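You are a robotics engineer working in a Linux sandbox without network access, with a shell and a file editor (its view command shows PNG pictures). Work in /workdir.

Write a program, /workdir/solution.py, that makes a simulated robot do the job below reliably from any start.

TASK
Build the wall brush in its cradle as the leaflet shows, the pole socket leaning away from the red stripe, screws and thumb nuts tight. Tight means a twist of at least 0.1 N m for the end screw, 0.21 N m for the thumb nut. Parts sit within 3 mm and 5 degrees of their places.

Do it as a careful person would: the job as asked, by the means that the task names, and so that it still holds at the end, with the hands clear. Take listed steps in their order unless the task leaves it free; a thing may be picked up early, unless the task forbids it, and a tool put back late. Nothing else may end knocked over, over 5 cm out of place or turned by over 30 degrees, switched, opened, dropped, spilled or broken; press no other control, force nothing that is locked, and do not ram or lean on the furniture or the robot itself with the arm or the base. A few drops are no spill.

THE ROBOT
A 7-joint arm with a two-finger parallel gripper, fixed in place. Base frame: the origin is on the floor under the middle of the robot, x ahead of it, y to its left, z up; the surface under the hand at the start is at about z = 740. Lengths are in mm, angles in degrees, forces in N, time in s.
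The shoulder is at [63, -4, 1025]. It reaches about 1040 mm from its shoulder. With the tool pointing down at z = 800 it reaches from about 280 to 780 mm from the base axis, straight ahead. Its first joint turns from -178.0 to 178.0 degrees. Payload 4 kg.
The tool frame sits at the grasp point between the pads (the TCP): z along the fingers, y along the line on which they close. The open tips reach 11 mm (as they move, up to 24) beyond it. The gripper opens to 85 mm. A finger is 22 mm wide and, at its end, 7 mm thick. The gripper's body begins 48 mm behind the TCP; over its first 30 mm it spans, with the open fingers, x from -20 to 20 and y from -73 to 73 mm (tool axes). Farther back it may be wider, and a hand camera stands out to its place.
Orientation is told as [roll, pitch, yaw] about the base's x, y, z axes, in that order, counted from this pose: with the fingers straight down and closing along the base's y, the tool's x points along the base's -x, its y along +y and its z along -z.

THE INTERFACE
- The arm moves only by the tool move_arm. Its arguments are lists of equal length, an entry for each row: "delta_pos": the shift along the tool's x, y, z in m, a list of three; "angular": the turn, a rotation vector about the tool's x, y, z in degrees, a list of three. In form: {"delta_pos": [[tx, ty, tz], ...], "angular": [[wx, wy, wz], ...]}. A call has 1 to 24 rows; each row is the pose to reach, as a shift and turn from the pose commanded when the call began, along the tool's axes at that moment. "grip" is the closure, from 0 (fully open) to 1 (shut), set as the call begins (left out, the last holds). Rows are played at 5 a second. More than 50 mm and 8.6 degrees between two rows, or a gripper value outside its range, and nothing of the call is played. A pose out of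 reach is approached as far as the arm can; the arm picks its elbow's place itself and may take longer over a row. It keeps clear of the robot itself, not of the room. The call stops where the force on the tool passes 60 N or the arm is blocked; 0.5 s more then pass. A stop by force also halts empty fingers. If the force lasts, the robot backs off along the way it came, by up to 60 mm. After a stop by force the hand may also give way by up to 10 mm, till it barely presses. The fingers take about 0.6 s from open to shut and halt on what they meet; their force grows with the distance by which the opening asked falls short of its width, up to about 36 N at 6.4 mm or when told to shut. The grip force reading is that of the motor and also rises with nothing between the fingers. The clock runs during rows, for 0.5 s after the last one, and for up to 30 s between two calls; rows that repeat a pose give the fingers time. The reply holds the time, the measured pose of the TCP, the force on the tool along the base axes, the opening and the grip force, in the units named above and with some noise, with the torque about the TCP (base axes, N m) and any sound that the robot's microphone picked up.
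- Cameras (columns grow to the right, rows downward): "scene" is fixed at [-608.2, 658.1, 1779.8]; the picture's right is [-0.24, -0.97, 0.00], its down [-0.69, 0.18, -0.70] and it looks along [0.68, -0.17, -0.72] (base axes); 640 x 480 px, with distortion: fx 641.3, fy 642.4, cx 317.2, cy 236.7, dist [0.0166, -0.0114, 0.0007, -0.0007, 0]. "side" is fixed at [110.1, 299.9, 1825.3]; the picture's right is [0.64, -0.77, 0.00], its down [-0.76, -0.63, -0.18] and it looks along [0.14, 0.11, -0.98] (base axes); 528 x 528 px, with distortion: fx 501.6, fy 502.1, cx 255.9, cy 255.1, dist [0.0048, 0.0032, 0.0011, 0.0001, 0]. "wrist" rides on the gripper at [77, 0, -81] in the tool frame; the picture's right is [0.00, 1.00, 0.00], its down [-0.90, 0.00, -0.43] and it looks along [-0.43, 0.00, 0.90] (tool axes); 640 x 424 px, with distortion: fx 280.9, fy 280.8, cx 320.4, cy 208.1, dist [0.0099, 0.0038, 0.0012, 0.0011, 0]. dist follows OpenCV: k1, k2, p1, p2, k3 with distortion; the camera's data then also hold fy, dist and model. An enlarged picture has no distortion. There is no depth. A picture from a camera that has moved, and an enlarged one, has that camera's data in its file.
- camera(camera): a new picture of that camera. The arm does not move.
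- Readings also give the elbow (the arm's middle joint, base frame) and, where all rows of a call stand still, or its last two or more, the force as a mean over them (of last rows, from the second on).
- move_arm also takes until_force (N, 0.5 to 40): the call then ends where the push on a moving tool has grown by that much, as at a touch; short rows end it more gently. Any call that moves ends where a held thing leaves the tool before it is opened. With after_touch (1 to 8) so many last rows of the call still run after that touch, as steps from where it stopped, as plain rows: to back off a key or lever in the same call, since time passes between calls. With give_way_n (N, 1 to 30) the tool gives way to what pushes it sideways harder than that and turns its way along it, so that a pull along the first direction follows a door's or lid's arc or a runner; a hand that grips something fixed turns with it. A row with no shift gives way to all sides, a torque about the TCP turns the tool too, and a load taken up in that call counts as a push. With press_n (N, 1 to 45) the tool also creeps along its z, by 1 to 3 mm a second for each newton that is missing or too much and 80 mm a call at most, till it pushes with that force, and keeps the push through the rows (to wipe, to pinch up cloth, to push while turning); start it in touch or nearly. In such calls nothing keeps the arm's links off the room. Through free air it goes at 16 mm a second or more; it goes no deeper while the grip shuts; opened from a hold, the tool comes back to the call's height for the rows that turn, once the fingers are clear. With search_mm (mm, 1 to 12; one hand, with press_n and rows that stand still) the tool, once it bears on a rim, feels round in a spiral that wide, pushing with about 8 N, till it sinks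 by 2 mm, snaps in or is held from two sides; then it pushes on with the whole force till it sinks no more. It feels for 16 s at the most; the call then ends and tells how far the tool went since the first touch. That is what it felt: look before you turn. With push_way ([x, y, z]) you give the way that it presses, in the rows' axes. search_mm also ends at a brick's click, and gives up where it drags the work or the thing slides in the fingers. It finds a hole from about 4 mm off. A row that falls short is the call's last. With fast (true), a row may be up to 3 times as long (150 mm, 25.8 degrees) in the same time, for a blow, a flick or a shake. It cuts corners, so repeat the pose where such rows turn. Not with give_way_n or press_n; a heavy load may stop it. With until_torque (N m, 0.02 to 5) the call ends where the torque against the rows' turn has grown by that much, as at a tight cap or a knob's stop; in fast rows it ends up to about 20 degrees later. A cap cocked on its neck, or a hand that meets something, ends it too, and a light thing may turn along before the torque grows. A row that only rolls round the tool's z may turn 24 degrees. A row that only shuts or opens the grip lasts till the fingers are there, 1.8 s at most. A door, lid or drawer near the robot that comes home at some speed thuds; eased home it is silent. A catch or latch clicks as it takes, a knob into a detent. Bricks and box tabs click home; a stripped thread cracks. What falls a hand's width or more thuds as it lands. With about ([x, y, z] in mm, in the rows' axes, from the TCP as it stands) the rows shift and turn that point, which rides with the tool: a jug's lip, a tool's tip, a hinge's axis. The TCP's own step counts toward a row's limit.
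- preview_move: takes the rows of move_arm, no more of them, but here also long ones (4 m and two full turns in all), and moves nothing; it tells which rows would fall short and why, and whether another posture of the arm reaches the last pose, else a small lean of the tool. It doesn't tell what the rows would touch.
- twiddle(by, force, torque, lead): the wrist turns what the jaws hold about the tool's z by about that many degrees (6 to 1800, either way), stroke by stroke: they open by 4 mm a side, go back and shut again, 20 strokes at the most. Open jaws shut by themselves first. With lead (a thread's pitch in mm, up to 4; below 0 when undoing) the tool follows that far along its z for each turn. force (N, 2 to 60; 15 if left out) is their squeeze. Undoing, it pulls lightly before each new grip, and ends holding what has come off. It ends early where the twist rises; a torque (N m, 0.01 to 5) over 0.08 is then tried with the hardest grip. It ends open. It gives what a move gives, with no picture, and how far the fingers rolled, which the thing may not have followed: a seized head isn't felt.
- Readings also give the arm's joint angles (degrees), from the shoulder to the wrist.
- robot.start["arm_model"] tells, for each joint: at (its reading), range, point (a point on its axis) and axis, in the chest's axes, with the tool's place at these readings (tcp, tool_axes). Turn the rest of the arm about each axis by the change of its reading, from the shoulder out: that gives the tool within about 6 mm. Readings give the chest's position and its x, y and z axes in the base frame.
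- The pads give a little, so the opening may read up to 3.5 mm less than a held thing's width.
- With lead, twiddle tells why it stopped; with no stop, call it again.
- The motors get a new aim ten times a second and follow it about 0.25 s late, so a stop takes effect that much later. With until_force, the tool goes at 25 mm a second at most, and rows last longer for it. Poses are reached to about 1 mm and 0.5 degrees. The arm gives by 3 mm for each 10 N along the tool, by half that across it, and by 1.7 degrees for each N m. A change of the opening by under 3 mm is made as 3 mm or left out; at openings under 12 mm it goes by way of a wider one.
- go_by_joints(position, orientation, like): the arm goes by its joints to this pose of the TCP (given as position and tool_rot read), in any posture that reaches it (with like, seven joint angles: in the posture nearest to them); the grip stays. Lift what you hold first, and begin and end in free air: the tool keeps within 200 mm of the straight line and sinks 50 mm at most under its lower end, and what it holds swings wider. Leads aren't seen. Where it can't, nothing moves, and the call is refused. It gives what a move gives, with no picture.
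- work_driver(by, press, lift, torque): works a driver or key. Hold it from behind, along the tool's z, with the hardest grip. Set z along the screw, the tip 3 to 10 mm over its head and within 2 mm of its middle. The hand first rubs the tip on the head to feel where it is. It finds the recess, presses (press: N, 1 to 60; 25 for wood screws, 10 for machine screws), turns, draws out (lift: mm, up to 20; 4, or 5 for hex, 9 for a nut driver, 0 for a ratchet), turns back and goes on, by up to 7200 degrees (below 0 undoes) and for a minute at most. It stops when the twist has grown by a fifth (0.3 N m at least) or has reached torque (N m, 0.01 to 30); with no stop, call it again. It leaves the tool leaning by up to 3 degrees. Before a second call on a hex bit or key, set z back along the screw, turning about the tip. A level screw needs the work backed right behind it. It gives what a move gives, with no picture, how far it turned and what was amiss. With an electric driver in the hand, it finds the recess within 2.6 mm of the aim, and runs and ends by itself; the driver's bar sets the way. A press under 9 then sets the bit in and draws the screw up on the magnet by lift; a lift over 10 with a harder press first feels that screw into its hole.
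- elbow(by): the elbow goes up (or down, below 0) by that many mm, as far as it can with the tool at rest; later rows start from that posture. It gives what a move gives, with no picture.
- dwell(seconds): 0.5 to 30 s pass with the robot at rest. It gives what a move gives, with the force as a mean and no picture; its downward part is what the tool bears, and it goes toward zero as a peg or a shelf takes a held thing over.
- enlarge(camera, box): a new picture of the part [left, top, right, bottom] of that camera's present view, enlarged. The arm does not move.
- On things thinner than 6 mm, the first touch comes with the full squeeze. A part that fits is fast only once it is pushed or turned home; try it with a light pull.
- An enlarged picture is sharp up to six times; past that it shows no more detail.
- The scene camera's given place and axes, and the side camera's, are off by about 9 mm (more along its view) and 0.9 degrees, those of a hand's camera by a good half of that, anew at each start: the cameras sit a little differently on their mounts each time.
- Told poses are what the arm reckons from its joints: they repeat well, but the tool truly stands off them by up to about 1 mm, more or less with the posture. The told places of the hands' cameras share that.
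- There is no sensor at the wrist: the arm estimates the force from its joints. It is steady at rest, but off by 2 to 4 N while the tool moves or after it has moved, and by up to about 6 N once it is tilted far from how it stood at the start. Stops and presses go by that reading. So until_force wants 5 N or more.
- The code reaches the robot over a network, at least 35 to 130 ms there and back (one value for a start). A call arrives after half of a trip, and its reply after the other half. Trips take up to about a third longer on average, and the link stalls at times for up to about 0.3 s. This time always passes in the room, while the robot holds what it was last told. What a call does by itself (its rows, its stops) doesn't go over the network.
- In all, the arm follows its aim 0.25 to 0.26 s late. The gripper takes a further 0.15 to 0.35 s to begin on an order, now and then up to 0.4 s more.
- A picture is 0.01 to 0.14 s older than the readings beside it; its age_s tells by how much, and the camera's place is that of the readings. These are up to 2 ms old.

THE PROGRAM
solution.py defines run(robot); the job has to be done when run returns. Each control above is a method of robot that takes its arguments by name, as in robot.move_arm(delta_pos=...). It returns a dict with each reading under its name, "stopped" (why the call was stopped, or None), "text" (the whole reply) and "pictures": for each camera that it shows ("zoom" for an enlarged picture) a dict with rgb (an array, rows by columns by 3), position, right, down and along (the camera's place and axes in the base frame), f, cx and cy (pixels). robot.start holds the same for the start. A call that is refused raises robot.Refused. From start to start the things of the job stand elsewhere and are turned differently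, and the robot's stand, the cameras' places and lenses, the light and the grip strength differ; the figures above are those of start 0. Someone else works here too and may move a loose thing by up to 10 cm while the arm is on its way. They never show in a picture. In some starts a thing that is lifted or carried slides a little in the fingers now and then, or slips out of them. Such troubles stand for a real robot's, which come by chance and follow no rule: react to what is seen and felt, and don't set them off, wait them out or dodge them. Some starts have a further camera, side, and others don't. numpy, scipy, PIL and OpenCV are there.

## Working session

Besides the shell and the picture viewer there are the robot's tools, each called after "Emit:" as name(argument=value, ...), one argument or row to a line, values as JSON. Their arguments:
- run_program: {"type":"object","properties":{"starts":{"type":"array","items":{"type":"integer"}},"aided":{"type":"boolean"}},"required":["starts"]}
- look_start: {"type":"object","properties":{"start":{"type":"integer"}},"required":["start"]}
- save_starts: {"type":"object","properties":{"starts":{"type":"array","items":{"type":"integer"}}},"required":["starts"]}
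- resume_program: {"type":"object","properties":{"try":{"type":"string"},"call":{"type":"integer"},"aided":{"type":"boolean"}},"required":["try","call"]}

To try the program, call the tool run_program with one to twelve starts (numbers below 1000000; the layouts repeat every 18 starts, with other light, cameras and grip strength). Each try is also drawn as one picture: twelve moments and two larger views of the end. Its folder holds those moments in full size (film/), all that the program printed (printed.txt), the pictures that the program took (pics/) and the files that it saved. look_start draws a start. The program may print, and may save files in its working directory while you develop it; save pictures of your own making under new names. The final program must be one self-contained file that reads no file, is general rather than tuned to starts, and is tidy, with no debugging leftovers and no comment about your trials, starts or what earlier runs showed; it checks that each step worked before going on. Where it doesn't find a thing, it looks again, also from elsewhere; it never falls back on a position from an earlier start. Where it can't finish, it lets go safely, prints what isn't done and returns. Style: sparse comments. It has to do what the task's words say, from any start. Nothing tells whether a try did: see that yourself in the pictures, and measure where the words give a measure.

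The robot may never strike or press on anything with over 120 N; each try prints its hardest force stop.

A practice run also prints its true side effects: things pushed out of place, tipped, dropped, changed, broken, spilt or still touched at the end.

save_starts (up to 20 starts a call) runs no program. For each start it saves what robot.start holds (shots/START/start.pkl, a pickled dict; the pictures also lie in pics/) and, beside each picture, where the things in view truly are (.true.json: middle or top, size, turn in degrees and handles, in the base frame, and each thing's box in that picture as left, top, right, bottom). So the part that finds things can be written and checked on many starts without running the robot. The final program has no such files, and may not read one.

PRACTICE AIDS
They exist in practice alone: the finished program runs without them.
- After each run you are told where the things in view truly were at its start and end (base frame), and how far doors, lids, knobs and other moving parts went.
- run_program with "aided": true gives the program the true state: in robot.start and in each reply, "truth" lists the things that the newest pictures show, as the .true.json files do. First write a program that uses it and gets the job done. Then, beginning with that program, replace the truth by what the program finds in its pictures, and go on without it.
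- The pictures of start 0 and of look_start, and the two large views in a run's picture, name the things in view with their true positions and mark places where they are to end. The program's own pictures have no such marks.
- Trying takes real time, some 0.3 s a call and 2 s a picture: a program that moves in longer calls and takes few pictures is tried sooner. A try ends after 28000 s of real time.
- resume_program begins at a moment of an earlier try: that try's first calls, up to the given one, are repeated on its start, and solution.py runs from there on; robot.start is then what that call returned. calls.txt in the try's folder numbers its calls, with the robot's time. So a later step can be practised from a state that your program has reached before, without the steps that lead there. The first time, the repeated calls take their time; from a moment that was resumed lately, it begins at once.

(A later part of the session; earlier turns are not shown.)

```bash
cd /workdir; cat dev/p3_eye.py dev/p4_parts.py dev/p5_fit.py
```

```text
# ---------------------------------------------------------------- pictures

def camera_pose(picture):
    T = shift(*picture['position'])
    u, _, v = np.linalg.svd(np.array([picture['right'], picture['down'], picture['along']]).T)
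    T[:3, :3] = u @ v
    return T


class Eye:
    """The wrist camera: its told mount, the error of that mount, and how it renders the table's colour."""

    def __init__(self, arm):
        self.arm = arm
        self.whole = arm.robot.start['pictures']['wrist']
        self.told_mount = inv(arm.pose) @ camera_pose(self.whole)
        self.error = np.eye(4)
        self.balance = np.ones(3, np.float32)

    @property
    def mount(self):
        return self.told_mount @ self.error

    def pixels(self, points, tool):
        """Where points fall in the whole picture, and how deep they lie."""
        p = apply(inv(tool @ self.mount), points)
        depth = np.maximum(p[:, 2:], 1)
        return p[:, :2] / depth * self.whole['f'] + [self.whole['cx'], self.whole['cy']], depth[:, 0]

    def balance_on(self, views):
        """Scales the colours so that the table, the commonest brown, reads (130, 100, 70)."""
        rgb = np.concatenate([view.rgb[view.unveiled()][::7] for view in views])
        r, g, b = rgb.T
        brown = (r > 1.08 * g) & (r < 1.7 * g) & (r > 1.42 * b) & (g < 2 * b) & (g > 30)
        if brown.sum() < 500:
            raise Trouble('the table was not seen')
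        self.balance = (np.array([130, 100, 70]) / np.median(rgb[brown], 0)).astype(np.float32)

    def look(self, points=None):
        """A picture, enlarged on these points."""
        size = np.array(self.whole['rgb'].shape[1::-1], float)
        middle, half = size / 2, size / 2
        if points is not None:
            seen = np.clip(self.pixels(points, self.arm.pose)[0], 0, size)
            low, high = seen.min(0), seen.max(0)
            half = size / 2 * np.clip(((high - low) / size).max(), 1 / 6, 1)
            middle = np.clip((low + high) / 2, half, size - half)
        edges = [int(round(v)) for v in np.r_[middle - half, middle + half]]
        reply = self.arm.call('enlarge', camera='wrist', box=edges)
        self.last = View(self, reply['pictures']['zoom'], self.arm.pose, self.arm.opening)  #dev
        return View(self, reply['pictures']['zoom'], self.arm.pose, self.arm.opening)


class View:
    def __init__(self, eye, picture, tool, opening):
        self.eye, self.tool, self.opening = eye, tool, opening
        self.rgb = picture['rgb'].astype(np.float32)
        self.f, self.centre = picture['f'], np.array([picture['cx'], picture['cy']])

    @property
    def camera(self):
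        return self.tool @ self.eye.mount

    def colours(self):
        return self.rgb * self.eye.balance

    def open(self):
        return self.unveiled().astype(np.float32)

    def project(self, points):
        p = apply(inv(self.camera), points)
        return p[..., :2] / np.maximum(p[..., 2:], 1) * self.f + self.centre

    def cast(self, pixels, height):
        """The points at this height that the pixels show."""
        camera = self.camera
        rays = np.c_[(np.asarray(pixels, float) - self.centre) / self.f, np.ones(len(pixels))] @ camera[:3, :3].T
        return camera[:3, 3] + rays * ((height - camera[2, 3]) / np.minimum(rays[:, 2], -0.02))[:, None]

    def inside(self, pixels, border=0.0):
        return ((pixels >= border) & (pixels <= np.array(self.rgb.shape[1::-1]) - 1 - border)).all(-1)

    def hand(self):
        return placed(self.tool, finger_boxes(self.opening) + PALM)

    def unveiled(self):
        """The pixels that the hand does not cover."""
        mask = np.ones(self.rgb.shape[:2], np.uint8)
        for solid in corners(self.hand(), 2):
            if (apply(inv(self.camera), solid)[:, 2] > 1).any():
                cv2.fillConvexPoly(mask, hull(np.clip(self.project(solid), -2e4, 2e4)).astype(np.int32), 0)
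        return mask > 0


def sample(image, pixels):
    maps = pixels.reshape(-1, pixels.shape[-2], 2).astype(np.float32)
    out = cv2.remap(image, maps[..., 0], maps[..., 1], cv2.INTER_LINEAR, borderMode=cv2.BORDER_REPLICATE)
    return out.reshape(pixels.shape[:-1] + image.shape[2:])


# ---------------------------------------------------------------- the parts

def tinted(rgb, tint):
    """Which colours are of this tint; the table counts as (130, 100, 70)."""
    r, g, b = np.moveaxis(rgb + 1.0, -1, 0)
    grey = (b > 0.69 * r) & (b < 1.15 * r)
    brown = (b > 0.38 * r) & (b < 0.66 * r) & (r < 1.7 * g)
    return {'red': lambda: (r > 2.1 * g) & (r > 45),
            'blue': lambda: (b > 1.25 * r) & (b > 35),
            'yellow': lambda: (b < 0.53 * g) & (g > 55) & (r < 1.8 * g),
            'white': lambda: grey & (g > 118),
            'dark': lambda: grey & (g < 115),
            'wood': lambda: brown & (g > 122),
            'table': lambda: brown & (g < 135),
            'not blue': lambda: np.clip(3.5 - 2 * b / r, 0, 1),
            'steel': lambda: np.clip(((g + b) / (r + 7) - 1.25) / 0.35, 0, 1)}[tint]()


def rectangle(length, width, x=0.0, y=0.0):
    return np.array([[1, 1], [-1, 1], [-1, -1], [1, -1]]) * [length / 2, width / 2] + [x, y]


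def circle(diameter, x=0.0, y=0.0):
    return polar(diameter / 2, np.arange(0, 360, 15)).T + [x, y]


def lathe(*profile):
    """The corners of a round body, given by pairs of z and diameter."""
    return np.array([[*point, z] for z, diameter in profile for point in circle(diameter)])


def edge_points(polygon, z, side):
    """Points along the polygon, each followed by the direction that leads off the face."""
    rows = []
    for a, b in zip(polygon, np.roll(polygon, -1, 0)):
        length, along = norm(b - a), unit(b - a)
        steps = [length / 2] if length < 8 else np.linspace(2.5, length - 2.5, int(min(length / 1.8, 45)))
        rows += [[*(a + along * step), z, side * along[1], -side * along[0], 0] for step in steps]
    return np.array(rows)


class Shape:
    """A kind of part: the boxes that it fills, and its tinted top face or else the solids that make its outline."""

    def __init__(self, name, tint, top, outline, holes=(), boxes=None, period=180, veils=(), solids=()):
        self.name, self.kind, self.rest, self.fallen = name, self, np.eye(4), []
        self.tint, self.top, self.patches, self.holes, self.period = tint, top, [outline], list(holes), period
        low, high = outline.min(0), outline.max(0)
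        self.boxes = boxes or [box((low[0], high[0]), (low[1], high[1]), (0, top))]
        self.veils, self.solids = list(veils), solids
        self.radius = norm(outline).max()
        self.edges = np.concatenate([edge_points(outline, top, 1)] + [edge_points(hole, top, -1) for hole in holes])


class Fallen(Shape):
    """A part tipped over about x. Pinched across x at its spot, it is set down in the state that comes next."""

    def __init__(self, kind, rest, solids, spot, width, following=None, veils=()):
        cloud = apply(rest, np.concatenate(solids))
        low, high = cloud.min(0), cloud.max(0)
        rest = shift(*-(low + high)[:2] / 2, -low[2]) @ rest
        solids = [apply(rest, solid) for solid in solids]
        super().__init__(f'fallen {kind.name}', kind.tint, 0.65 * (high - low)[2], hull(np.concatenate(solids)), (),
                         placed(rest, kind.boxes), 360, placed(rest, veils), solids)
        self.kind, self.rest, self.patches = kind, rest, [hull(solid) for solid in solids]
        self.spot, self.width, self.following = apply(rest, spot), width, following or kind
        self.righted = self.following.rest @ inv(rest)
        kind.fallen.append(self)


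SCREW_HOLES, STUDS, WINDOWS = (-136, 136), (-54, 54), (-96, -48, 0, 48, 96)
TABLE_TOP, LEDGE = 740.0, 40.0
TUBE = shift(z=6) @ turn(x=-25)
TUBE_BOX = placed(TUBE, [box(15, 15, (0, 92))])
STUD_BOXES = [box((x - 4, x + 4), 4, (15, 35)) for x in STUDS]
POST_BOXES = [box((x * 125, x * 159), 34, (0, 49)) for x in (-1, 1)]
BLOCK_BOXES = [box(23, 18, (38, 48)), box(20, 15, (26, 38)), box(18, 13, (0, 26))]
HANDLE_BOX = [box(16, 14, (84, 190))]
BLADE = np.array([[x * half, y, z] for z, half in ((0, 0.9), (6, 3), (9, 3)) for x in (-1, 1) for y in (-0.45, 0.45)])
SCREW_AXIS = shift(-13, 0, 2.3) @ turn(y=82)  # the lying screw's tip, with z toward its head

CRADLE = Shape('cradle', 'red', 8.4, rectangle(170, 18, y=-34), period=360, veils=POST_BOXES,
               boxes=[box(165, 45, (0, 8))] + POST_BOXES)
FRAME = Shape('frame', 'blue', 12, rectangle(300, 50),
              [rectangle(41, 31, x) for x in WINDOWS] + [circle(6, x) for x in SCREW_HOLES])
BACK = Shape('back', 'blue', 15, rectangle(300, 50), [circle(6.8, x) for x in SCREW_HOLES], veils=STUD_BOXES,
             boxes=[box(150, 25, (0, 15))] + STUD_BOXES)
WHITE = Shape('white block', 'white', 48, rectangle(45.7, 35.7), boxes=BLOCK_BOXES)
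BLACK = Shape('black block', 'dark', 48, rectangle(44.6, 34.7), boxes=BLOCK_BOXES)
YELLOW = Shape('yellow block', 'yellow', 48, rectangle(45.7, 35.7), boxes=BLOCK_BOXES)
SOCKET = Shape('socket', 'white', 7, rectangle(140, 44), [circle(9.6, x) for x in STUDS], period=360,
               veils=TUBE_BOX + [box(19, 21, (6, 24))], boxes=[box(70, 22, (0, 7))] + TUBE_BOX)
SOCKET_SOLIDS = corners(SOCKET.boxes[:1]) + [apply(TUBE, lathe((8, d), (z, d))) for z, d in ((17, 36), (92, 30))]
NUT = Shape('thumb nut', 'dark', 17, circle(27.6), [circle(9)], period=0)
SCREW = Shape('screw', 'steel', 4.5,
              np.array([[8, 2.3], [-13, 2.3], [-13, -2.3], [8, -2.3], [8, -4.6], [12.5, -4.6], [12.5, 4.6], [8, 4.6]]),
              period=360, boxes=placed(SCREW_AXIS, [box(3, 3, (0, 21)), box(5.5, 5.5, (21, 26))]),
              solids=[apply(SCREW_AXIS, lathe((0, 3.6), (2, 5.9), (21, 5.9))),
                      apply(SCREW_AXIS, lathe((21, 10.8), (24.3, 10.8), (26, 8.6)))])
HEAD = Shape('screw head', 'steel', 0, circle(11), period=0, boxes=[box(5.5, 5.5, (-9, 0))], solids=[lathe((0, 8.6))])
UPRIGHT = Shape('upright screw', 'steel', 26, circle(10), period=0, solids=[lathe((26, 8.6))])
HEAD.kind, UPRIGHT.kind, UPRIGHT.rest, SCREW.fallen = SCREW, SCREW, inv(SCREW_AXIS), [UPRIGHT]
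HOLE = Shape('screw hole', 'blue', 0, circle(11), period=0, solids=[lathe((0, 6.8))])
DRIVER = Shape('screwdriver', 'red', 180, circle(28), period=0, boxes=HANDLE_BOX + [box(3, 3, (0, 84))],
               solids=[lathe((85, 16), (90.4, 24.8), (108.6, 22)),
                       lathe((108.6, 22), (134, 30.4), (175, 30.4), (190, 12))])
BIT = Shape('bit', 'steel', 0, circle(12), veils=[box(4, 4, (28, 90))],
            solids=[BLADE, BLADE[:, [1, 0, 2]], lathe((9, 6), (40, 6))])
TOOL_BLOCK = Shape('tool block', 'wood', 70, rectangle(105, 70), veils=placed(shift(z=6), HANDLE_BOX))
SCREW_BLOCK = Shape('screw block', 'wood', 18, rectangle(80, 36))
REST = Shape('frame rest', 'dark', 12,
             np.array([[85, 9], [-85, 9], [-85, 30], [-95, 30], [-95, -30], [-85, -30], [-85, -9],
                       [85, -9], [85, -30], [95, -30], [95, 30], [85, 30]], float),
             boxes=[box(85, 9, (0, 12)), box((85, 95), 30, (0, 12)), box((-95, -85), 30, (0, 12))])
LEAFLET = Shape('leaflet', 'white', 8, rectangle(420, 14, y=9), period=360,
                boxes=placed(turn(x=-30), [box(218, (-2, 10), (0, 310))]) + [box(218, (0, 195), (0, 6))])


def add_fallen_shapes():
    for block in (WHITE, BLACK, YELLOW):
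        cap, bristles = (0, 0, 41), BLOCK_BOXES[2:]
        solids = corners([BLOCK_BOXES[0], box(20, 15, (25.6, 41)), box(18, 13, (0, 29))], -0.25 - 0.3 * (block is BLACK))
        on_side = Fallen(block, turn(x=81), solids, cap, 46, veils=bristles)
        Fallen(block, turn(x=81) @ turn(z=90), solids, cap, 36, veils=bristles)
        Fallen(block, turn(x=180), solids, (0, 0, 35), 46, on_side, bristles)
    solids = [lathe((5, 27.8), (17, 27.8)), lathe((0, 17.5), (5, 17.5))]
    on_rim = Fallen(NUT, turn(x=90), solids, (0, 0, 14), 28)
    collar_up = Fallen(NUT, turn(x=180), solids, (0, 0, 3.5), 28, on_rim)
    collar_up.solids, collar_up.period = (), 0
    collar_up.edges = np.r_[edge_points(circle(27.6), 12, 1), edge_points(circle(17.5), 17, 1)]
    for tilt in (-70, 116):
        Fallen(SOCKET, turn(x=tilt), SOCKET_SOLIDS, apply(TUBE, (0, 0, 45)), 30)
    Fallen(DRIVER, turn(x=88), DRIVER.solids, (0, 0, 142), 30)


add_fallen_shapes()


# ---------------------------------------------------------------- finding and fitting

class Plan:
    """A top-down grid over a patch of the table, onto which pictures are laid."""

    def __init__(self, middle, half, cell):
        self.middle, self.cell = middle, cell
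        self.xs, self.ys = [np.arange(-h, h + cell / 2, cell) for h in half]

    def points(self, height):
        x, y = np.meshgrid(self.xs, self.ys)
        return apply(self.middle, np.stack([x, y, np.full_like(x, height)], -1))

    def paint(self, views, height, feature):
        """The mean of a feature over the views, steep looks counting most; 0 where nothing was seen."""
        points = self.points(height)
        total, weight = np.zeros((2,) + points.shape[:2], np.float32)
        for view in views:
            pixels, rays = view.project(points), view.camera[:3, 3] - points
            w = view.inside(pixels) * sample(view.open, pixels)
            w = w * np.clip(rays[..., 2] / norm(rays), 0, 1) ** 6
            total += w * sample(feature(view).astype(np.float32), pixels)
            weight += w
        return total / (weight + 0.01)

    def stencil(self, polygons, holes, yaw, radius):
        size = int((radius + 12) / self.cell)
        image = np.zeros((2 * size + 1,) * 2, np.uint8)
        for value, group in ((255, polygons), (0, holes)):
            for polygon in group:
                corners = polygon @ turn(z=yaw)[:2, :2].T / self.cell + size
                cv2.fillPoly(image, [np.round(corners * 16).astype(np.int32)], value, cv2.LINE_4, 4)
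        return image > 0

    def peaks(self, scores, yaws, apart, count):
        """The best places as (score, pose), at least this far apart."""
        best, which = np.max(scores, 0), np.argmax(scores, 0)
        out = []
        for _ in range(count):
            row, col = np.unravel_index(best.argmax(), best.shape)
            pose = self.middle @ shift(self.xs[col], self.ys[row]) @ turn(z=yaws[which[row, col]])
            out.append((float(best[row, col]), pose))
            best[np.hypot(*np.meshgrid(self.xs - self.xs[col], self.ys - self.ys[row])) < apart] = -9
        return out

    def match(self, shape, views, count=1, allowed=True, yaws=None, raised=0.0):
        """Places where the shape's top face, and not its surroundings, shows its tint."""
        tint = 'not blue' if shape is SCREW and self.middle[2, 3] > TABLE_TOP + LEDGE else shape.tint
        image = self.paint(views, shape.top + raised, lambda view: tinted(view.colours, tint))
        if yaws is None:
            yaws = np.arange(0, shape.period or 1, min(np.degrees(1.5 * self.cell / shape.radius), 12))
        scores = []
        for yaw in yaws:
            face = self.stencil(shape.patches, shape.holes, yaw, shape.radius)
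            ring = ~face & (ndimage.distance_transform_edt(~face) * self.cell < 7)
            kernel = (face / face.sum() - (2 if shape is SCREW else 1) * ring / ring.sum()).astype(np.float32)
            scores.append(cv2.filter2D(image, -1, kernel, borderType=cv2.BORDER_REPLICATE) * allowed)
        return [(score, shift(z=raised) @ pose) for score, pose in self.peaks(scores, yaws, 24, count)]


def profiles(view, pixels, normals, reach):
    """Colours on short lines across the edges, with the steps along these lines."""
    span = int(np.ceil(reach)) + 5
    steps = np.arange(-span, span + 1.0)
    line, along = pixels[:, None] + steps[:, None] * normals[:, None], normals[:, None, ::-1] * [1, -1]
    return steps, np.mean([sample(view.colours, line + k * along) for k in (-2, -1, 0, 1, 2)], 0)


def ridges(colours):
    """How fast the colour changes, where that peaks, and the peak's offset from the step."""
    change = norm(ndimage.gaussian_filter1d(colours, 0.9, axis=1, order=1, mode='nearest'))
    before, after = np.roll(change, 1, 1), np.roll(change, -1, 1)
    peak = (change >= before) & (change > after)
    peak[:, :4] = peak[:, -4:] = False
    return change, peak, np.clip(0.5 * (after - before) / np.maximum(2 * change - before - after, 1e-6), -0.5, 0.5)


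def scale_at(view, point):
    """Pixels to the millimetre."""
    return view.f / max(apply(inv(view.camera), point)[2], 30)


def rim(view, shape, pose):
    """Points on the rim of the top face (in the part's own frame), with their normals in the picture."""
    places, outward = apply(pose, shape.edges[:, :3]), shape.edges[:, 3:] @ pose[:3, :3].T
    pixels = view.project(places)
    normals = unit(view.project(places + 0.3 * np.cross(pose[:3, 2], outward)) - pixels)[:, ::-1] * [1, -1]
    return shape.edges[:, :3], normals * np.sign(((view.project(places + 0.3 * outward) - pixels) * normals).sum(1))[:, None]


def silhouette(view, shape, pose):
    """Points on the solids (in the part's own frame) that make their outline, with their normals in the picture."""
    outlines, points, normals = [], [], []
    for solid in shape.solids:
        pixels = view.project(apply(pose, solid)).astype(np.float32)
        order = cv2.convexHull(pixels, returnPoints=False)[:, 0]
        outlines.append(pixels[order])
        ring, sides = solid[np.r_[order, order[0]]], np.roll(outlines[-1], -1, 0) - outlines[-1]
        run = np.r_[0, np.cumsum(norm(sides))]
        steps = np.arange(0.1, run[-1], max(0.03 * shape.radius * scale_at(view, pose[:3, 3]), 1.5))
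        points.append(np.stack([np.interp(steps, run, column) for column in ring.T], 1))
        normals.append(unit(sides[np.searchsorted(run, steps) - 1])[:, ::-1] * [1, -1])
    points, normals = np.concatenate(points), np.concatenate(normals)
    pixels = view.project(apply(pose, points))
    outer = np.max([inset(outline, pixels) for outline in outlines], 0) < 0.5
    return points[outer], normals[outer]


def contour(view, shape, pose, veils=()):
    """Those points of the part's rim or outline that are in sight, with their normals in the picture."""
    points, normals = (silhouette if shape.solids else rim)(view, shape, pose)
    places, eye = apply(pose, points), view.camera[:3, 3]
    seen = view.inside(view.project(places), 6) & ~hidden(eye, places, veils, 0.5)
    seen &= ~hidden(eye, places, view.hand() + placed(pose, shape.veils), 0.4 if shape.solids else 1.2)
    return points[seen], normals[seen]


def trace(view, shape, pose, reach, veils):
    """Finds the contour near where the pose puts it: (points, their pixels, their normals, number sought)."""
    points, normals = contour(view, shape, pose, veils)
    if len(points) < 4:
        return points[:0], normals[:0], normals[:0], 0
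    places = apply(pose, points)
    pixels = view.project(places)
    steps, colours = profiles(view, pixels, normals, max(reach * scale_at(view, places.mean(0)), 2))
    change, peak, offset = ridges(colours)
    within, beyond = np.roll(colours, 3, 1), np.roll(colours, -3, 1)
    contrast = norm(within - beyond) / (norm(within) + 15)
    shade = 0.8 if shape.tint in ('white', 'wood') else 1
    unlit = (shape.tint == 'dark') & bool(shape.solids) & (within.max(-1) < 48)
    good = peak & (tinted(within / shade, shape.tint) | unlit) & (contrast > 0.1)
    good &= ~tinted(beyond / shade, shape.tint) | ((norm(beyond) < 0.88 * norm(within)) & (not shape.solids))
    good &= ~tinted(beyond, 'blue') | (shape is not CRADLE)
    good &= change > 0.3 * (change * good).max(1, keepdims=True)
    found, first = good.any(1), good.argmax(1)
    pixels = pixels + (steps[first] + offset[np.arange(len(first)), first])[:, None] * normals
    return points[found], pixels[found], normals[found], len(points)


def misses(view, pose, traced):
    points, pixels, normal, _ = traced
    return ((view.project(apply(pose, points)) - pixels) * normal).sum(1)


def solve(residuals, x, spread, cut, trust):
    """Robust least squares; x is drawn toward 0 by its spread, and residuals beyond cut do not count."""
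    for _ in range(4):
        r = residuals(x)
        J = np.array([(residuals(x + 0.01 * e) - r) / 0.01 for e in np.eye(len(x))]).T
        w = trust * np.clip(1 - (r / cut) ** 2, 0, 1) ** 2
        x = x - np.linalg.solve(J.T @ (J * w[:, None]) + np.diag(spread ** -2.0), J.T @ (w * r) + x / spread ** 2)
    return x


STANDING = (30, 30, 0.05, 0.02, 0.02, 20)
LEANING = (30, 30, 8, 15, 5, 20)
TIPPED = (30, 30, 0.3, 1.5, 0.5, 20)
PERCHED = (30, 30, 10, 6, 6, 20)


def fit(shape, pose, views, spread=STANDING, reaches=(5, 2.5, 1, 0.6), veils=(), held=False):
    """Refines a pose (in the tool's frame if held); returns it with the share of the rim that bears it out."""
    x, spread = np.zeros(6), np.r_[spread[:5], spread[5] if shape.period else 0.02]
    bases = [view.tool @ pose if held else pose for view in views]
    scales = np.array([scale_at(view, apply(base, [0, 0, shape.top])) for view, base in zip(views, bases)])
    share = 0.0
    for reach in reaches:
        traces = [trace(view, shape, base @ twist(x), reach, veils) for view, base in zip(views, bases)]
        counts = np.array([len(traced[0]) for traced in traces])
        if counts.sum() < 8:
            return pose, 0.0

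        def residuals(v):
            return np.concatenate([misses(view, base @ twist(v), traced) / scale
                                   for view, base, traced, scale in zip(views, bases, traces, scales)])

        x = solve(residuals, x, spread, np.repeat(np.maximum(1.3 * reach, 2 / scales), counts),
                  np.repeat(8 / (counts + 10) / (0.12 ** 2 + (0.3 / scales) ** 2), counts))
        close = np.abs(residuals(x)) < np.repeat(np.maximum(0.4, 0.9 / scales), counts)
        share = close.sum() / max(sum(traced[3] for traced in traces), 25)
    return pose @ twist(x), float(share)


def edge_field(view, blur):
    """How the colour changes at each pixel, as the xx, xy and yy of its structure tensor."""
    logs = cv2.GaussianBlur(np.log(view.colours + 20), None, blur)
    logs = (logs + 2 * (logs - logs.mean(2, keepdims=True))) * blur
    dy, dx = np.gradient(logs, axis=(0, 1))
    return np.stack([(dx * dx).mean(2), (dx * dy).mean(2), (dy * dy).mean(2)], -1)


def snug(shape, pose, view, spread, veils=()):
    """Moves a pose within its spread till the part's outline lies on edges; returns it with a mark from 0 to 1."""
    random, spread = np.random.default_rng(0), np.array(spread, float)
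    scale, best, mark = scale_at(view, pose[:3, 3]), np.zeros(6), 0.0
    size = norm(spread * np.r_[1, 1, 1, [np.radians(shape.radius)] * 3])
    for shrink in (1, 0.3, 0.1, 0.04):
        points, normals = contour(view, shape, pose @ twist(best), veils)
        if len(points) < 12:
            return pose, 0.0
        field = edge_field(view, max(0.05 * shrink * size * scale, 0.15 * scale, 1))
        tries = best + shrink * spread * np.r_[np.zeros((1, 6)), random.normal(0, 0.7, (3000, 6))]
        moved = points @ Rotation.from_rotvec(tries[:, 3:], degrees=True).as_matrix().transpose(0, 2, 1)
        xx, xy, yy = np.moveaxis(sample(field, view.project(apply(pose, moved + tries[:, None, :3]))), -1, 0)
        across = xx * normals[:, 0] ** 2 + 2 * xy * normals.prod(1) + yy * normals[:, 1] ** 2
        edge = np.sqrt(np.abs(across)) - np.sqrt(np.abs(xx + yy - across))
        marks = (edge / (np.abs(edge) + 0.03)).mean(1)
        winner = np.argmax(marks - 0.01 * ((tries / (spread + 1e-6)) ** 2).sum(1))
        best, mark = tries[winner], marks[winner]
    return pose @ twist(best), float(mark)


def fit_stripe(eye, views, cradle, x):
    """From the guess x, finds the camera's mounting error and the cradle's pose; returns them with a mark."""
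    spread = np.array([6, 6, 6, 1, 1, 1, 30, 30, 0.1, 0.02, 0.02, 10])
    for reach in (14, 8, 4, 2, 1):
        eye.error = twist(x)
        traces = [trace(view, CRADLE, cradle @ twist(x[6:]), reach, ()) for view in views]
        counts = [len(traced[0]) for traced in traces]
        scales = [scale_at(view, cradle[:3, 3]) for view in views]
        ends = np.concatenate([np.abs(traced[0][:, 0]) > 84 for traced in traces])

        def residuals(v):
            eye.error = twist(v)
            return np.concatenate([misses(view, cradle @ twist(v[6:]), traced) / scale
                                   for view, traced, scale in zip(views, traces, scales)])

        trust = np.repeat([30 / (count + 20) for count in counts], counts) * (1 + 3 * ends)
        x = solve(residuals, x, spread, 1.5 * reach, trust)
    close = np.abs(residuals(x)) < 0.7
    return (twist(x), cradle @ twist(x[6:])), close.mean() if close[ends].sum() > 8 else 0.0
```

```bash
cd /workdir; cat dev/p6_chart.py dev/p7_bench.py
```

```text
# ---------------------------------------------------------------- the chart of the table

TALLEST = 280.0
SURVEYS = [(560, -90), (620, 90), (500, -90)]
STOCK = {TOOL_BLOCK: 1, DRIVER: 1, BACK: 1, FRAME: 1, SOCKET: 1, YELLOW: 1, WHITE: 2, REST: 1, BLACK: 2,
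         SCREW_BLOCK: 1, NUT: 2, SCREW: 2}
DRIVER_HOLE = shift(z=6)


class Thing:
    def __init__(self, shape, pose, built=False):
        self.shape, self.pose, self.built, self.found_again = shape, pose, built, False

    @property
    def boxes(self):
        return placed(self.pose, self.shape.boxes)

    @property
    def place(self):
        return self.pose[:3, 3]


def boxes_of(things):
    return [item for thing in things for item in thing.boxes]


def find_cradle(plan, views):
    """The red stripe that has the cradle's plate beside it."""
    def plated(pose):
        return Plan(pose @ shift(y=8), (110, 25), 4).paint(
            views, 8, lambda view: tinted(view.colours, 'dark') | tinted(view.colours, 'blue')).mean()

    found = plan.match(CRADLE, views, 3)
    found += [(score, pose @ shift(y=-68) @ turn(z=180)) for score, pose in found]
    score, pose = max(found, key=lambda item: item[0] + plated(item[1]))
    if score < 0.25:
        raise Trouble('the cradle was not seen')
    return pose


def find_leaflet(cradle, views):
    plan = Plan(cradle @ shift(y=250), (420, 150), 4)
    allowed = (np.abs(plan.xs) < 200) & (np.abs(plan.ys) < 110)[:, None]
    return plan.match(LEAFLET, views, 1, allowed, np.arange(-35, 35, 1.5))[0][1]


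def find_table(cradle, views):
    """The outline of the table top."""
    plan = Plan(cradle, (750, 450), 5)
    brown = plan.paint(views, 0, lambda view: tinted(view.colours, 'table')) > 0.5
    labels = ndimage.label(ndimage.binary_closing(ndimage.binary_opening(brown), iterations=2))[0]
    largest = labels == np.bincount(labels[labels > 0], minlength=1).argmax()
    return hull(plan.points(0)[largest])


def steepest(views, point, count=3):
    seen = [view for view in views if view.inside(view.project(point), 8)
            and not hidden(view.camera[:3, 3], point[None], view.hand())[0]]
    return sorted(seen, key=lambda view: unit(point - view.camera[:3, 3])[2])[:count]


def handle_missing(hole, views):
    """Whether the views show that no screwdriver stands in this hole."""
    handle = apply(hole, [[0, 0, z] for z in (95, 110, 125, 140)])
    red = [tinted(sample(view.colours, view.project(handle)), 'red').mean() for view in steepest(views, handle[2])]
    return bool(red) and np.mean(red) < 0.5


def socket_seen(pose, view):
    """The pixels that a socket at this pose accounts for, less those that speak against it."""
    mask = np.zeros(view.open.shape, np.uint8)
    for solid in SOCKET_SOLIDS:
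        cv2.fillConvexPoly(mask, hull(np.clip(view.project(apply(pose, solid)), -2e4, 2e4)).astype(np.int32), 1)
    return ((tinted(view.colours, 'steel') - 0.6) * view.open * mask).sum()


def best_of(fits):
    return max(fits, key=lambda found: found[1])


def refine(shape, pose, views, veils=(), spread=None):
    """The pose of a loose thing near this one, and a mark from 0 to 1 for how well it is seen there."""
    views = steepest(views, apply(pose, [0, 0, shape.top]))
    if not views:
        return pose, 0.0
    if shape is SCREW:
        cell = max(0.8 / scale_at(views[0], pose[:3, 3]), 0.3)
        plan = Plan(pose, (27, 21), cell)
        allowed = np.hypot(plan.xs, plan.ys[:, None]) < 7
        score, pose = plan.match(SCREW, views, 1, allowed, np.r_[-24:25:4, 156:205:4])[0]
        if cell < 0.4:
            pose, mark = best_of(snug(SCREW, pose @ turn(z=angle), views[0], (5, 3, 0, 0, 0, 14)) for angle in (0, 180))
            return pose, min(2 * score, 1.6 * mark)
        return pose, score
    if shape is UPRIGHT:
        pose, mark = snug(shape, pose, views[0], (4, 4, 0, 0, 0, 0))
        return pose, (mark - 0.55) / 0.35
    wide = (9, 7, 5, 2.5, 1, 0.6)
    if isinstance(shape, Fallen):
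        return best_of(fit(shape, pose @ turn(z=angle), views, spread or TIPPED, wide, veils)
                       for angle in range(0, shape.period or 1, 90))
    if shape is SOCKET:
        pose = max(pose, pose @ turn(z=180), key=lambda side: sum(socket_seen(side, view) for view in views))
    if shape is FRAME or spread:
        return fit(shape, pose, views, spread or LEANING, wide, veils)
    flat = fit(shape, pose, views, veils=veils)
    if shape is BACK and flat[1] < 0.5:
        return best_of([flat, fit(shape, pose, views, LEANING, wide, veils)])
    return flat


def states(kind):
    """The ways in which this kind of part can rest on the table."""
    return {DRIVER: kind.fallen, SCREW: [UPRIGHT, SCREW]}.get(kind, [kind] + kind.fallen)


def spot(shape, plan, views, others, table, count):
    """The likeliest places of this kind of thing, as (mark, pose), best first."""
    points = plan.points(3)
    in_the_way = [thing for thing in others if not (shape is FRAME and thing.shape in (CRADLE, REST))
                  and not (shape is REST and thing.shape is FRAME)]
    allowed = (inset(table, points) > -4) & (distance(points, boxes_of(in_the_way)) > min(shape.radius / 2, 9))
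    found = []
    for score, pose in plan.match(shape, views, count, allowed, raised=10.0 * (shape is FRAME)):
        if score > 0.1:
            pose, share = refine(shape, pose, views, boxes_of(others))
            found.append(((score + share) / 2, pose))
    found.sort(key=lambda item: -item[0])
    return [item for i, item in enumerate(found) if all(gap(item[1], better[1])[0] > 12 for better in found[:i])]


def plan_around(shape, middle, reach):
    return Plan(shift(*middle), [reach + shape.radius] * 2, np.clip(shape.radius / 12, 1.5, 3))


def shown(shape, pose, view, veils):
    """The share of the part's contour that is in sight, with the part's tint just inside it."""
    points, normals = contour(view, shape, pose, veils)
    if len(points) < 4:
        return 0.0
    inside = sample(view.colours, view.project(apply(pose, points)) - 2 * scale_at(view, pose[:3, 3]) * normals)
    tint = tinted(inside, shape.tint) | tinted(inside / 0.8, shape.tint)
    return tint.sum() / len(contour(view, shape, pose)[0])


def rests(shape, pose, others, level):
    """Whether a part at this pose would lie on something without sinking into it."""
    cloud, table = skin(placed(pose, shape.boxes), 8), [box(3000, 3000, (0, level))]
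    firm = [thing for thing in others if thing.shape is not FRAME and shape not in (FRAME, BACK)]
    return distance(cloud, boxes_of(firm) + table).min() > -7 and distance(cloud, boxes_of(others) + table).min() < 5


def spot_perched(shape, middle, reach, views, others, table):
    """The likeliest places, as (mark, pose), of a part that lies on other things or leans on them."""
    boxes, twins = boxes_of(others), boxes_of(thing for thing in others if thing.shape.kind is shape.kind)
    matches, found = [], []
    for height in range(2, 88, 12):
        plan = plan_around(shape, middle + UP * height, reach)
        near = (distance(plan.points(0), boxes) < shape.radius + 15) & (inset(table, plan.points(0)) > 0)
        matches += plan.match(shape, views, 2, near & (distance(plan.points(shape.top), twins) > 14))
    for score, pose in sorted(matches, key=lambda match: -match[0])[:5]:
        if score > 0.1:
            pose, share = refine(shape, pose, views, boxes, PERCHED)
            sure = min(shown(shape, pose, view, boxes) for view in views)
            if rests(shape, pose, others, middle[2]):
                found.append(((score + 2 * share) / 3 * min(sure / 0.8, 1) - 0.1, pose))
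    return found


def spot_on_back(back, views, others):
    """The likeliest places, as (mark, pose), of a screw that lies on the back."""
    def allowed(points):
        x, y, _ = np.moveaxis(np.abs(apply(inv(back.pose), points)), -1, 0)
        clear = distance(points + 4 * UP, boxes_of(others)) > 3.9
        return clear & (x < 148) & (y < 21) & (np.hypot(x - STUDS[1], y) > 14)

    plan = Plan(back.pose @ shift(z=BACK.top), (165, 40), 1.5)
    found = [refine(SCREW, pose, views) for _, pose in plan.match(SCREW, views, 2, allowed(plan.points(0)))]
    return [(mark, pose) for pose, mark in found if allowed(pose[:3, 3])]


# ---------------------------------------------------------------- looking about

def surround(point, radius):
    return np.asarray(point) + radius * np.r_[np.eye(3)[:2], -np.eye(3)[:2]]


class Bench:
    """Knows what stands where, moves the hand between these things and looks for them."""

    def __init__(self, robot):
        self.arm = Arm(robot)
        self.eye = Eye(self.arm)
        self.things, self.lost, self.cradle, self.outline = [], [], None, None
        self.level, self.unknown = TABLE_TOP, TALLEST
        self.held, self.in_hand, self.sought = None, None, None
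        self.arcs = itertools.islice(itertools.cycle(SURVEYS), 7)

    def others(self, *without):
        return [thing for thing in self.things if thing is not self.held and thing not in without]

    def obstacles(self, *without, sunk=0.0):
        return boxes_of(self.others(*without)) + [box(3000, 3000, (0, self.level + self.unknown - sunk))]

    @contextlib.contextmanager
    def wary(self, height):
        """Keeps the hand clear of unknown things of this height."""
        before, self.unknown = self.unknown, height
        try:
            yield
        finally:
            self.unknown = before

    def bulk(self):
        """Points on the hand and on what it holds."""
        points = np.r_[finger_points(round(self.arm.opening)), BODY_POINTS]
        if self.held:
            points = np.r_[points, skin(placed(self.in_hand, self.held.shape.boxes), 14)]
        return points

    def travel(self, goal):
        self.arm.travel(goal, self.bulk(), self.obstacles())

    def view_of(self, shape, pose, margin=10.0):
        corners = skin(placed(pose, [(centre, half + margin) for centre, half in shape.boxes]), 40)
        return self.eye.look(corners)

    def vantage(self, point, away, skip=0):
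        """A free pose from which the camera looks steeply down on the point."""
        arm, sight = self.arm, apply(turn(y=-18), UP)
        outward, now = bearing(point - arm.shoulder), yaw_and_lean(arm.pose)[0]
        choices = []
        for spin, out, side in itertools.product(range(-120, 121, 30), range(0, 50, 8), (-12, 0, 12)):
            yaw, lean = outward - 180 + spin, polar(out, outward) + polar(side, outward + 90)
            pose = tool_pose((0, 0, 0), yaw, lean)
            pose[:3, 3] = point - apply(pose, self.eye.mount[:3, 3] + away * sight)
            slant = np.degrees(np.arccos(-(pose[:3, :3] @ sight)[2]))
            choices.append((slant + 0.3 * norm(lean) + 0.06 * abs(wrap(yaw - now)), pose))
        poses = np.array([pose for _, pose in sorted(choices, key=lambda choice: choice[0])])
        points, boxes = self.bulk(), self.obstacles()
        free = (pose for pose in poses[arm.slack(poses) > 3] if arm.clearance(pose, points, boxes)[0] > 25)
        for pose in itertools.islice(free, skip, None):
            return pose
        raise Trouble('there is no place to look from')

    def survey(self, radius=560.0, side=-90.0):
        """Pictures of the whole table, taken along an arc."""
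        arm, views = self.arm, []
        bearings = self.middle + np.linspace(-42, 58, 7) * -np.sign(side)
        if abs(wrap(bearing(arm.pose[:3, 3] - arm.shoulder) - bearings[0])) > 50:
            bearings = bearings[::-1]
        for angle in bearings:
            pose = tool_pose([*(arm.shoulder[:2] + polar(radius, angle)), self.level + 340], angle + side)
            self.travel(pose)
            views.append(self.eye.look(apply(pose, [[160, -350, 340], [160, 350, 340], [-200, 0, 340]])))
        return views

    def get_bearings(self):
        """Finds the cradle, calibrates the camera on its stripe and charts the table."""
        arm, scene = self.arm, self.arm.robot.start['pictures']['scene']
        rgb, camera = scene['rgb'].astype(float), camera_pose(scene)
        rows, cols = np.nonzero((rgb[..., 2] > 1.5 * rgb[..., 0]) & (rgb[..., 2] > 40))
        rays = np.c_[cols - scene['cx'], rows - scene['cy'], np.full(len(rows), scene['f'])] @ camera[:3, :3].T
        blue = camera[:3, 3] + rays * ((self.level + 15 - camera[2, 3]) / rays[:, 2:]) - arm.shoulder
        blue = blue[norm(blue[:, :2]) < 950]
        self.middle = bearing(np.median(blue, 0) if len(blue) > 50 else arm.pose[:3, 3] - arm.shoulder)
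        arm.line(shift(z=max(self.level + 350 - arm.pose[2, 3], 1)) @ arm.pose)
        arm.raise_elbow()
        arm.mend_posture()
        for radius, side in SURVEYS:
            self.things, self.unknown, self.eye.error = [], TALLEST, np.eye(4)
            views = self.survey(radius, side)
            self.eye.balance_on(views)
            plan = Plan(shift(*arm.shoulder[:2], self.level) @ turn(z=self.middle - 90) @ shift(y=560), (600, 380), 3)
            try:
                cradle = find_cradle(plan, views)
                self.things = [Thing(LEAFLET, find_leaflet(cradle, views)),
                               Thing(DRIVER, plan.match(DRIVER, views)[0][1])]
                self.unknown = 100.0
                cradle = self.calibrate(cradle)
            except Trouble as trouble:
                print(f'{trouble}; looking again')
                continue
            self.cradle, self.level = Thing(CRADLE, cradle, built=True), cradle[2, 3]
            self.things, self.unknown = [self.cradle], 0.0
            self.chart(views, first=True)
            return self.loose(DRIVER)
        raise Trouble('the cradle was not found')

    def calibrate(self, cradle):
        stripe, views = apply(cradle, [0, -34, 8]), []
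        facing = bearing(stripe - self.arm.shoulder) - 180
        for spin, x, y, height in [(135, 0, 0, 160), (90, 0, -140, 160), (90, 0, 140, 160), (45, 0, 0, 160),
                                   (0, -110, 0, 130), (-45, 0, 0, 160), (-90, 0, 0, 260), (-135, 0, 0, 160)]:
            pose = tool_pose(stripe, facing + spin) @ shift(-x, -y, -height)
            if self.arm.slack(pose)[0] > 1 and self.arm.clearance(pose, self.bulk(), self.obstacles())[0] > 15:
                self.travel(pose)
                views.append(self.eye.look(apply(cradle, [[x, y, 8] for x in (-125, 125) for y in (-60, 45)])))
        guesses = np.random.default_rng(0).normal(0, [3, 3, 4, 0.3, 0.3, 0, 5, 5, 0, 0, 0, 0.5], (12, 12))
        (self.eye.error, cradle), share = best_of(fit_stripe(self.eye, views, cradle, guess) for guess in guesses)
        note('calibrated', untwist(self.eye.error), untwist(cradle), share, len(views))  #dev
        if share < 0.88 or len(views) < 4:
            raise Trouble('the stripe was not seen well')
        return cradle

    def count(self, kind):
        return sum(thing.shape.kind is kind for thing in self.things)

    def misses(self, kind, pose):
        """How often this kind of thing was sought here in vain."""
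        return sum(lost.shape.kind is kind and norm((lost.pose - pose)[:2, 3]) < 25 for lost in self.lost)

    def chart(self, views, first=False):
        """Replaces what is known of the loose things by what these pictures show."""
        cradle = self.cradle.pose
        self.outline = find_table(cradle, views)
        self.things = [thing for thing in self.things if thing.built or thing is self.held]
        self.things.append(Thing(LEAFLET, find_leaflet(cradle, views)))
        for kind, count in STOCK.items():
            if kind is DRIVER and self.count(TOOL_BLOCK) and not self.count(DRIVER):
                hole = self.loose(TOOL_BLOCK).pose @ DRIVER_HOLE
                if first or not handle_missing(hole, views):
                    self.things.append(Thing(DRIVER, hole))
            for shape in states(kind):
                missing = count - self.count(kind)
                if missing > 0 and (shape is kind or not first):
                    plan = Plan(cradle @ shift(y=-20), (620, 330), 3 if shape.radius > 20 else 2)
                    found = spot(shape, plan, views, self.others(), self.outline, missing + 3)
                    note('chart', shape.name, [round(mark, 2) for mark, _ in found], *[err(shape, pose) for _, pose in found[:missing]])  #dev
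                    found = sorted(((mark - 0.15 * self.misses(kind, pose), pose) for mark, pose in found),
                                   key=lambda item: -item[0])
                    least = 0.12 if shape is SCREW else 0.4 if shape is kind else 0.5
                    self.things += [Thing(shape, pose) for mark, pose in found[:missing] if mark > least]

    def chart_anew(self, reason):
        arc = next(self.arcs, None)
        if not arc:
            raise Trouble(reason)
        with self.wary(200):
            self.chart(self.survey(*arc))

    def loose(self, kind):
        """The nearest thing of this kind that is not built in yet."""
        while not (found := [thing for thing in self.things if thing.shape.kind is kind and not thing.built]):
            self.chart_anew(f'no {kind.name} was found')
        return min(found, key=lambda thing: norm(thing.place - self.cradle.place))

    def sight(self, thing):
        """Looks at a loose thing from here; True if it is about where it was thought to be."""
        if thing.shape is DRIVER:
            return self.sight_driver(thing)
        view = self.view_of(thing.shape, thing.pose)
        pose, mark = refine(thing.shape, thing.pose, [view], boxes_of(self.others(thing)))
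        note('sight', thing.shape.name, mark, untwist(inv(thing.pose) @ pose), err(thing.shape, pose), show=(view, thing.shape, pose))  #dev
        if mark > 0.45:
            thing.pose = pose
        return mark > 0.45

    def sight_driver(self, driver):
        """Looks at the tool block; True if the screwdriver stands in it."""
        if not self.sight(self.loose(TOOL_BLOCK)):
            return False
        driver.pose = self.loose(TOOL_BLOCK).pose @ DRIVER_HOLE
        view = self.eye.look(apply(driver.pose, lathe((84, 50), (190, 50))))
        pose, share = fit(DRIVER, driver.pose, [view], (1, 1, 1, 1.5, 1.5, 0.02), (8, 5, 2, 1))
        note('standing', share, untwist(inv(driver.pose) @ pose), err(DRIVER, pose), show=(view, DRIVER, pose))  #dev
        return share > 0.25

    def ranked(self, kind, spotter):
        """What the spotter finds of this kind, upright or fallen, as (mark, thing), best first."""
        found = [(mark + 0.08 * (shape is kind) - 0.08 * max(self.misses(kind, pose) - 1, 0), Thing(shape, pose))
                 for shape in states(kind) for mark, pose in spotter(shape)]
        found.sort(key=lambda item: -item[0])
        note('ranked', spotter.__qualname__.split('.')[1], [(round(mark, 2), states(kind).index(thing.shape), thing.place.round(), round(slope(thing.pose))) for mark, thing in found[:3]], found and err(found[0][1].shape, found[0][1].pose), show=found and (self.eye.last, found[0][1].shape, found[0][1].pose))  #dev
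        return found

    def on_table(self, kind, middle, reach, views, count):
        return self.ranked(kind, lambda shape: spot(shape, plan_around(shape, middle, reach), views, self.others(),
                                                    self.outline, count))

    def on_things(self, kind, middle, reach, views):
        return self.ranked(kind, lambda shape: spot_perched(shape, middle, reach, views, self.others(), self.outline))

    def look_down(self, point, away, radius, unknown, skip=0, aside=0.0):
        """A picture from above, the hand keeping clear of unknown things of this height."""
        with self.wary(unknown):
            self.travel(self.vantage(point + aside * self.cradle.pose[:3, :2].sum(1), away, skip))
        return self.eye.look(surround(point, radius))

    def inspect(self, kind, middle, reach):
        """Looks from two sides for a part within reach of the middle, on the table or resting on other things."""
        size = reach + kind.radius + 25 * (kind is DRIVER)
        if kind in (SCREW, DRIVER, TOOL_BLOCK):
            view = self.look_down(middle, 160 + 1.3 * size, size + 12, 100 if kind is TOOL_BLOCK else 50)
            found = self.on_table(kind, middle, reach, [view], 1)
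        else:
            point = middle + UP * reach / 2
            views = [self.look_down(point, 200 + 0.6 * size, size + 12, 70, aside=aside) for aside in (-42, 42)]
            found = self.on_table(kind, middle, reach, views, 2) + self.on_things(kind, middle, reach, views)
        mark, thing = max(found or [(0, None)], key=lambda item: item[0])
        return thing if mark > (0.45 if kind is SCREW else 0.53) else None

    def screw_on_back(self, middle):
        for back in self.others():
            if back.shape is BACK and distance(middle + UP * 60, back.boxes) < 70:
                point = apply(back.pose, [np.clip(apply(inv(back.pose), middle)[0], -90, 90), 0, BACK.top])
                for mark, pose in spot_on_back(back, [self.look_down(point, 220, 85, 100)], self.others()):
                    note('on back', mark, pose[:3, 3], err(SCREW, pose), show=(self.eye.last, SCREW, pose))  #dev
                    if mark > 0.4 + 0.1 * self.misses(SCREW, pose):
                        return Thing(SCREW, pose)
        return None

    def seek(self, kind, middle, skip):
        """Looks over the table round the middle, then closely at the likeliest places."""
        away, unknown = {DRIVER: (440, 200), TOOL_BLOCK: (440, 100)}.get(kind, (340, 100))
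        view, tried = self.look_down(middle, away, 140 + kind.radius, unknown, skip), []
        for mark, thing in self.on_table(kind, middle, 145, [view], 4):
            if mark > 0.85 and not kind.fallen:
                return thing
            place = np.r_[thing.place[:2], self.level]
            if mark > (0.28 if kind is SCREW else 0.45) and len(tried) < 2 and all(norm(place - old) > 25 for old in tried):
                tried.append(place)
                if found := self.inspect(kind, place, 25):
                    return found
        return None

    def search(self, thing):
        """Looks round the place from which a thing has gone; it is forgotten if it is not there."""
        kind, middle, gone = thing.shape.kind, np.r_[thing.place[:2], self.level], Thing(thing.shape, thing.pose)
        self.things.remove(thing)
        try:
            found = (self.seek(kind, middle, 0)
                     or (self.screw_on_back(middle) if kind is SCREW else self.inspect(kind, middle, 90))
                     or self.seek(kind, middle, 9))
        finally:
            self.lost.append(gone)
        if found:
            thing.found_again = found.shape is thing.shape and gap(found.pose, thing.pose)[0] < 3
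            thing.shape, thing.pose = found.shape, found.pose
            self.things.append(thing)
```

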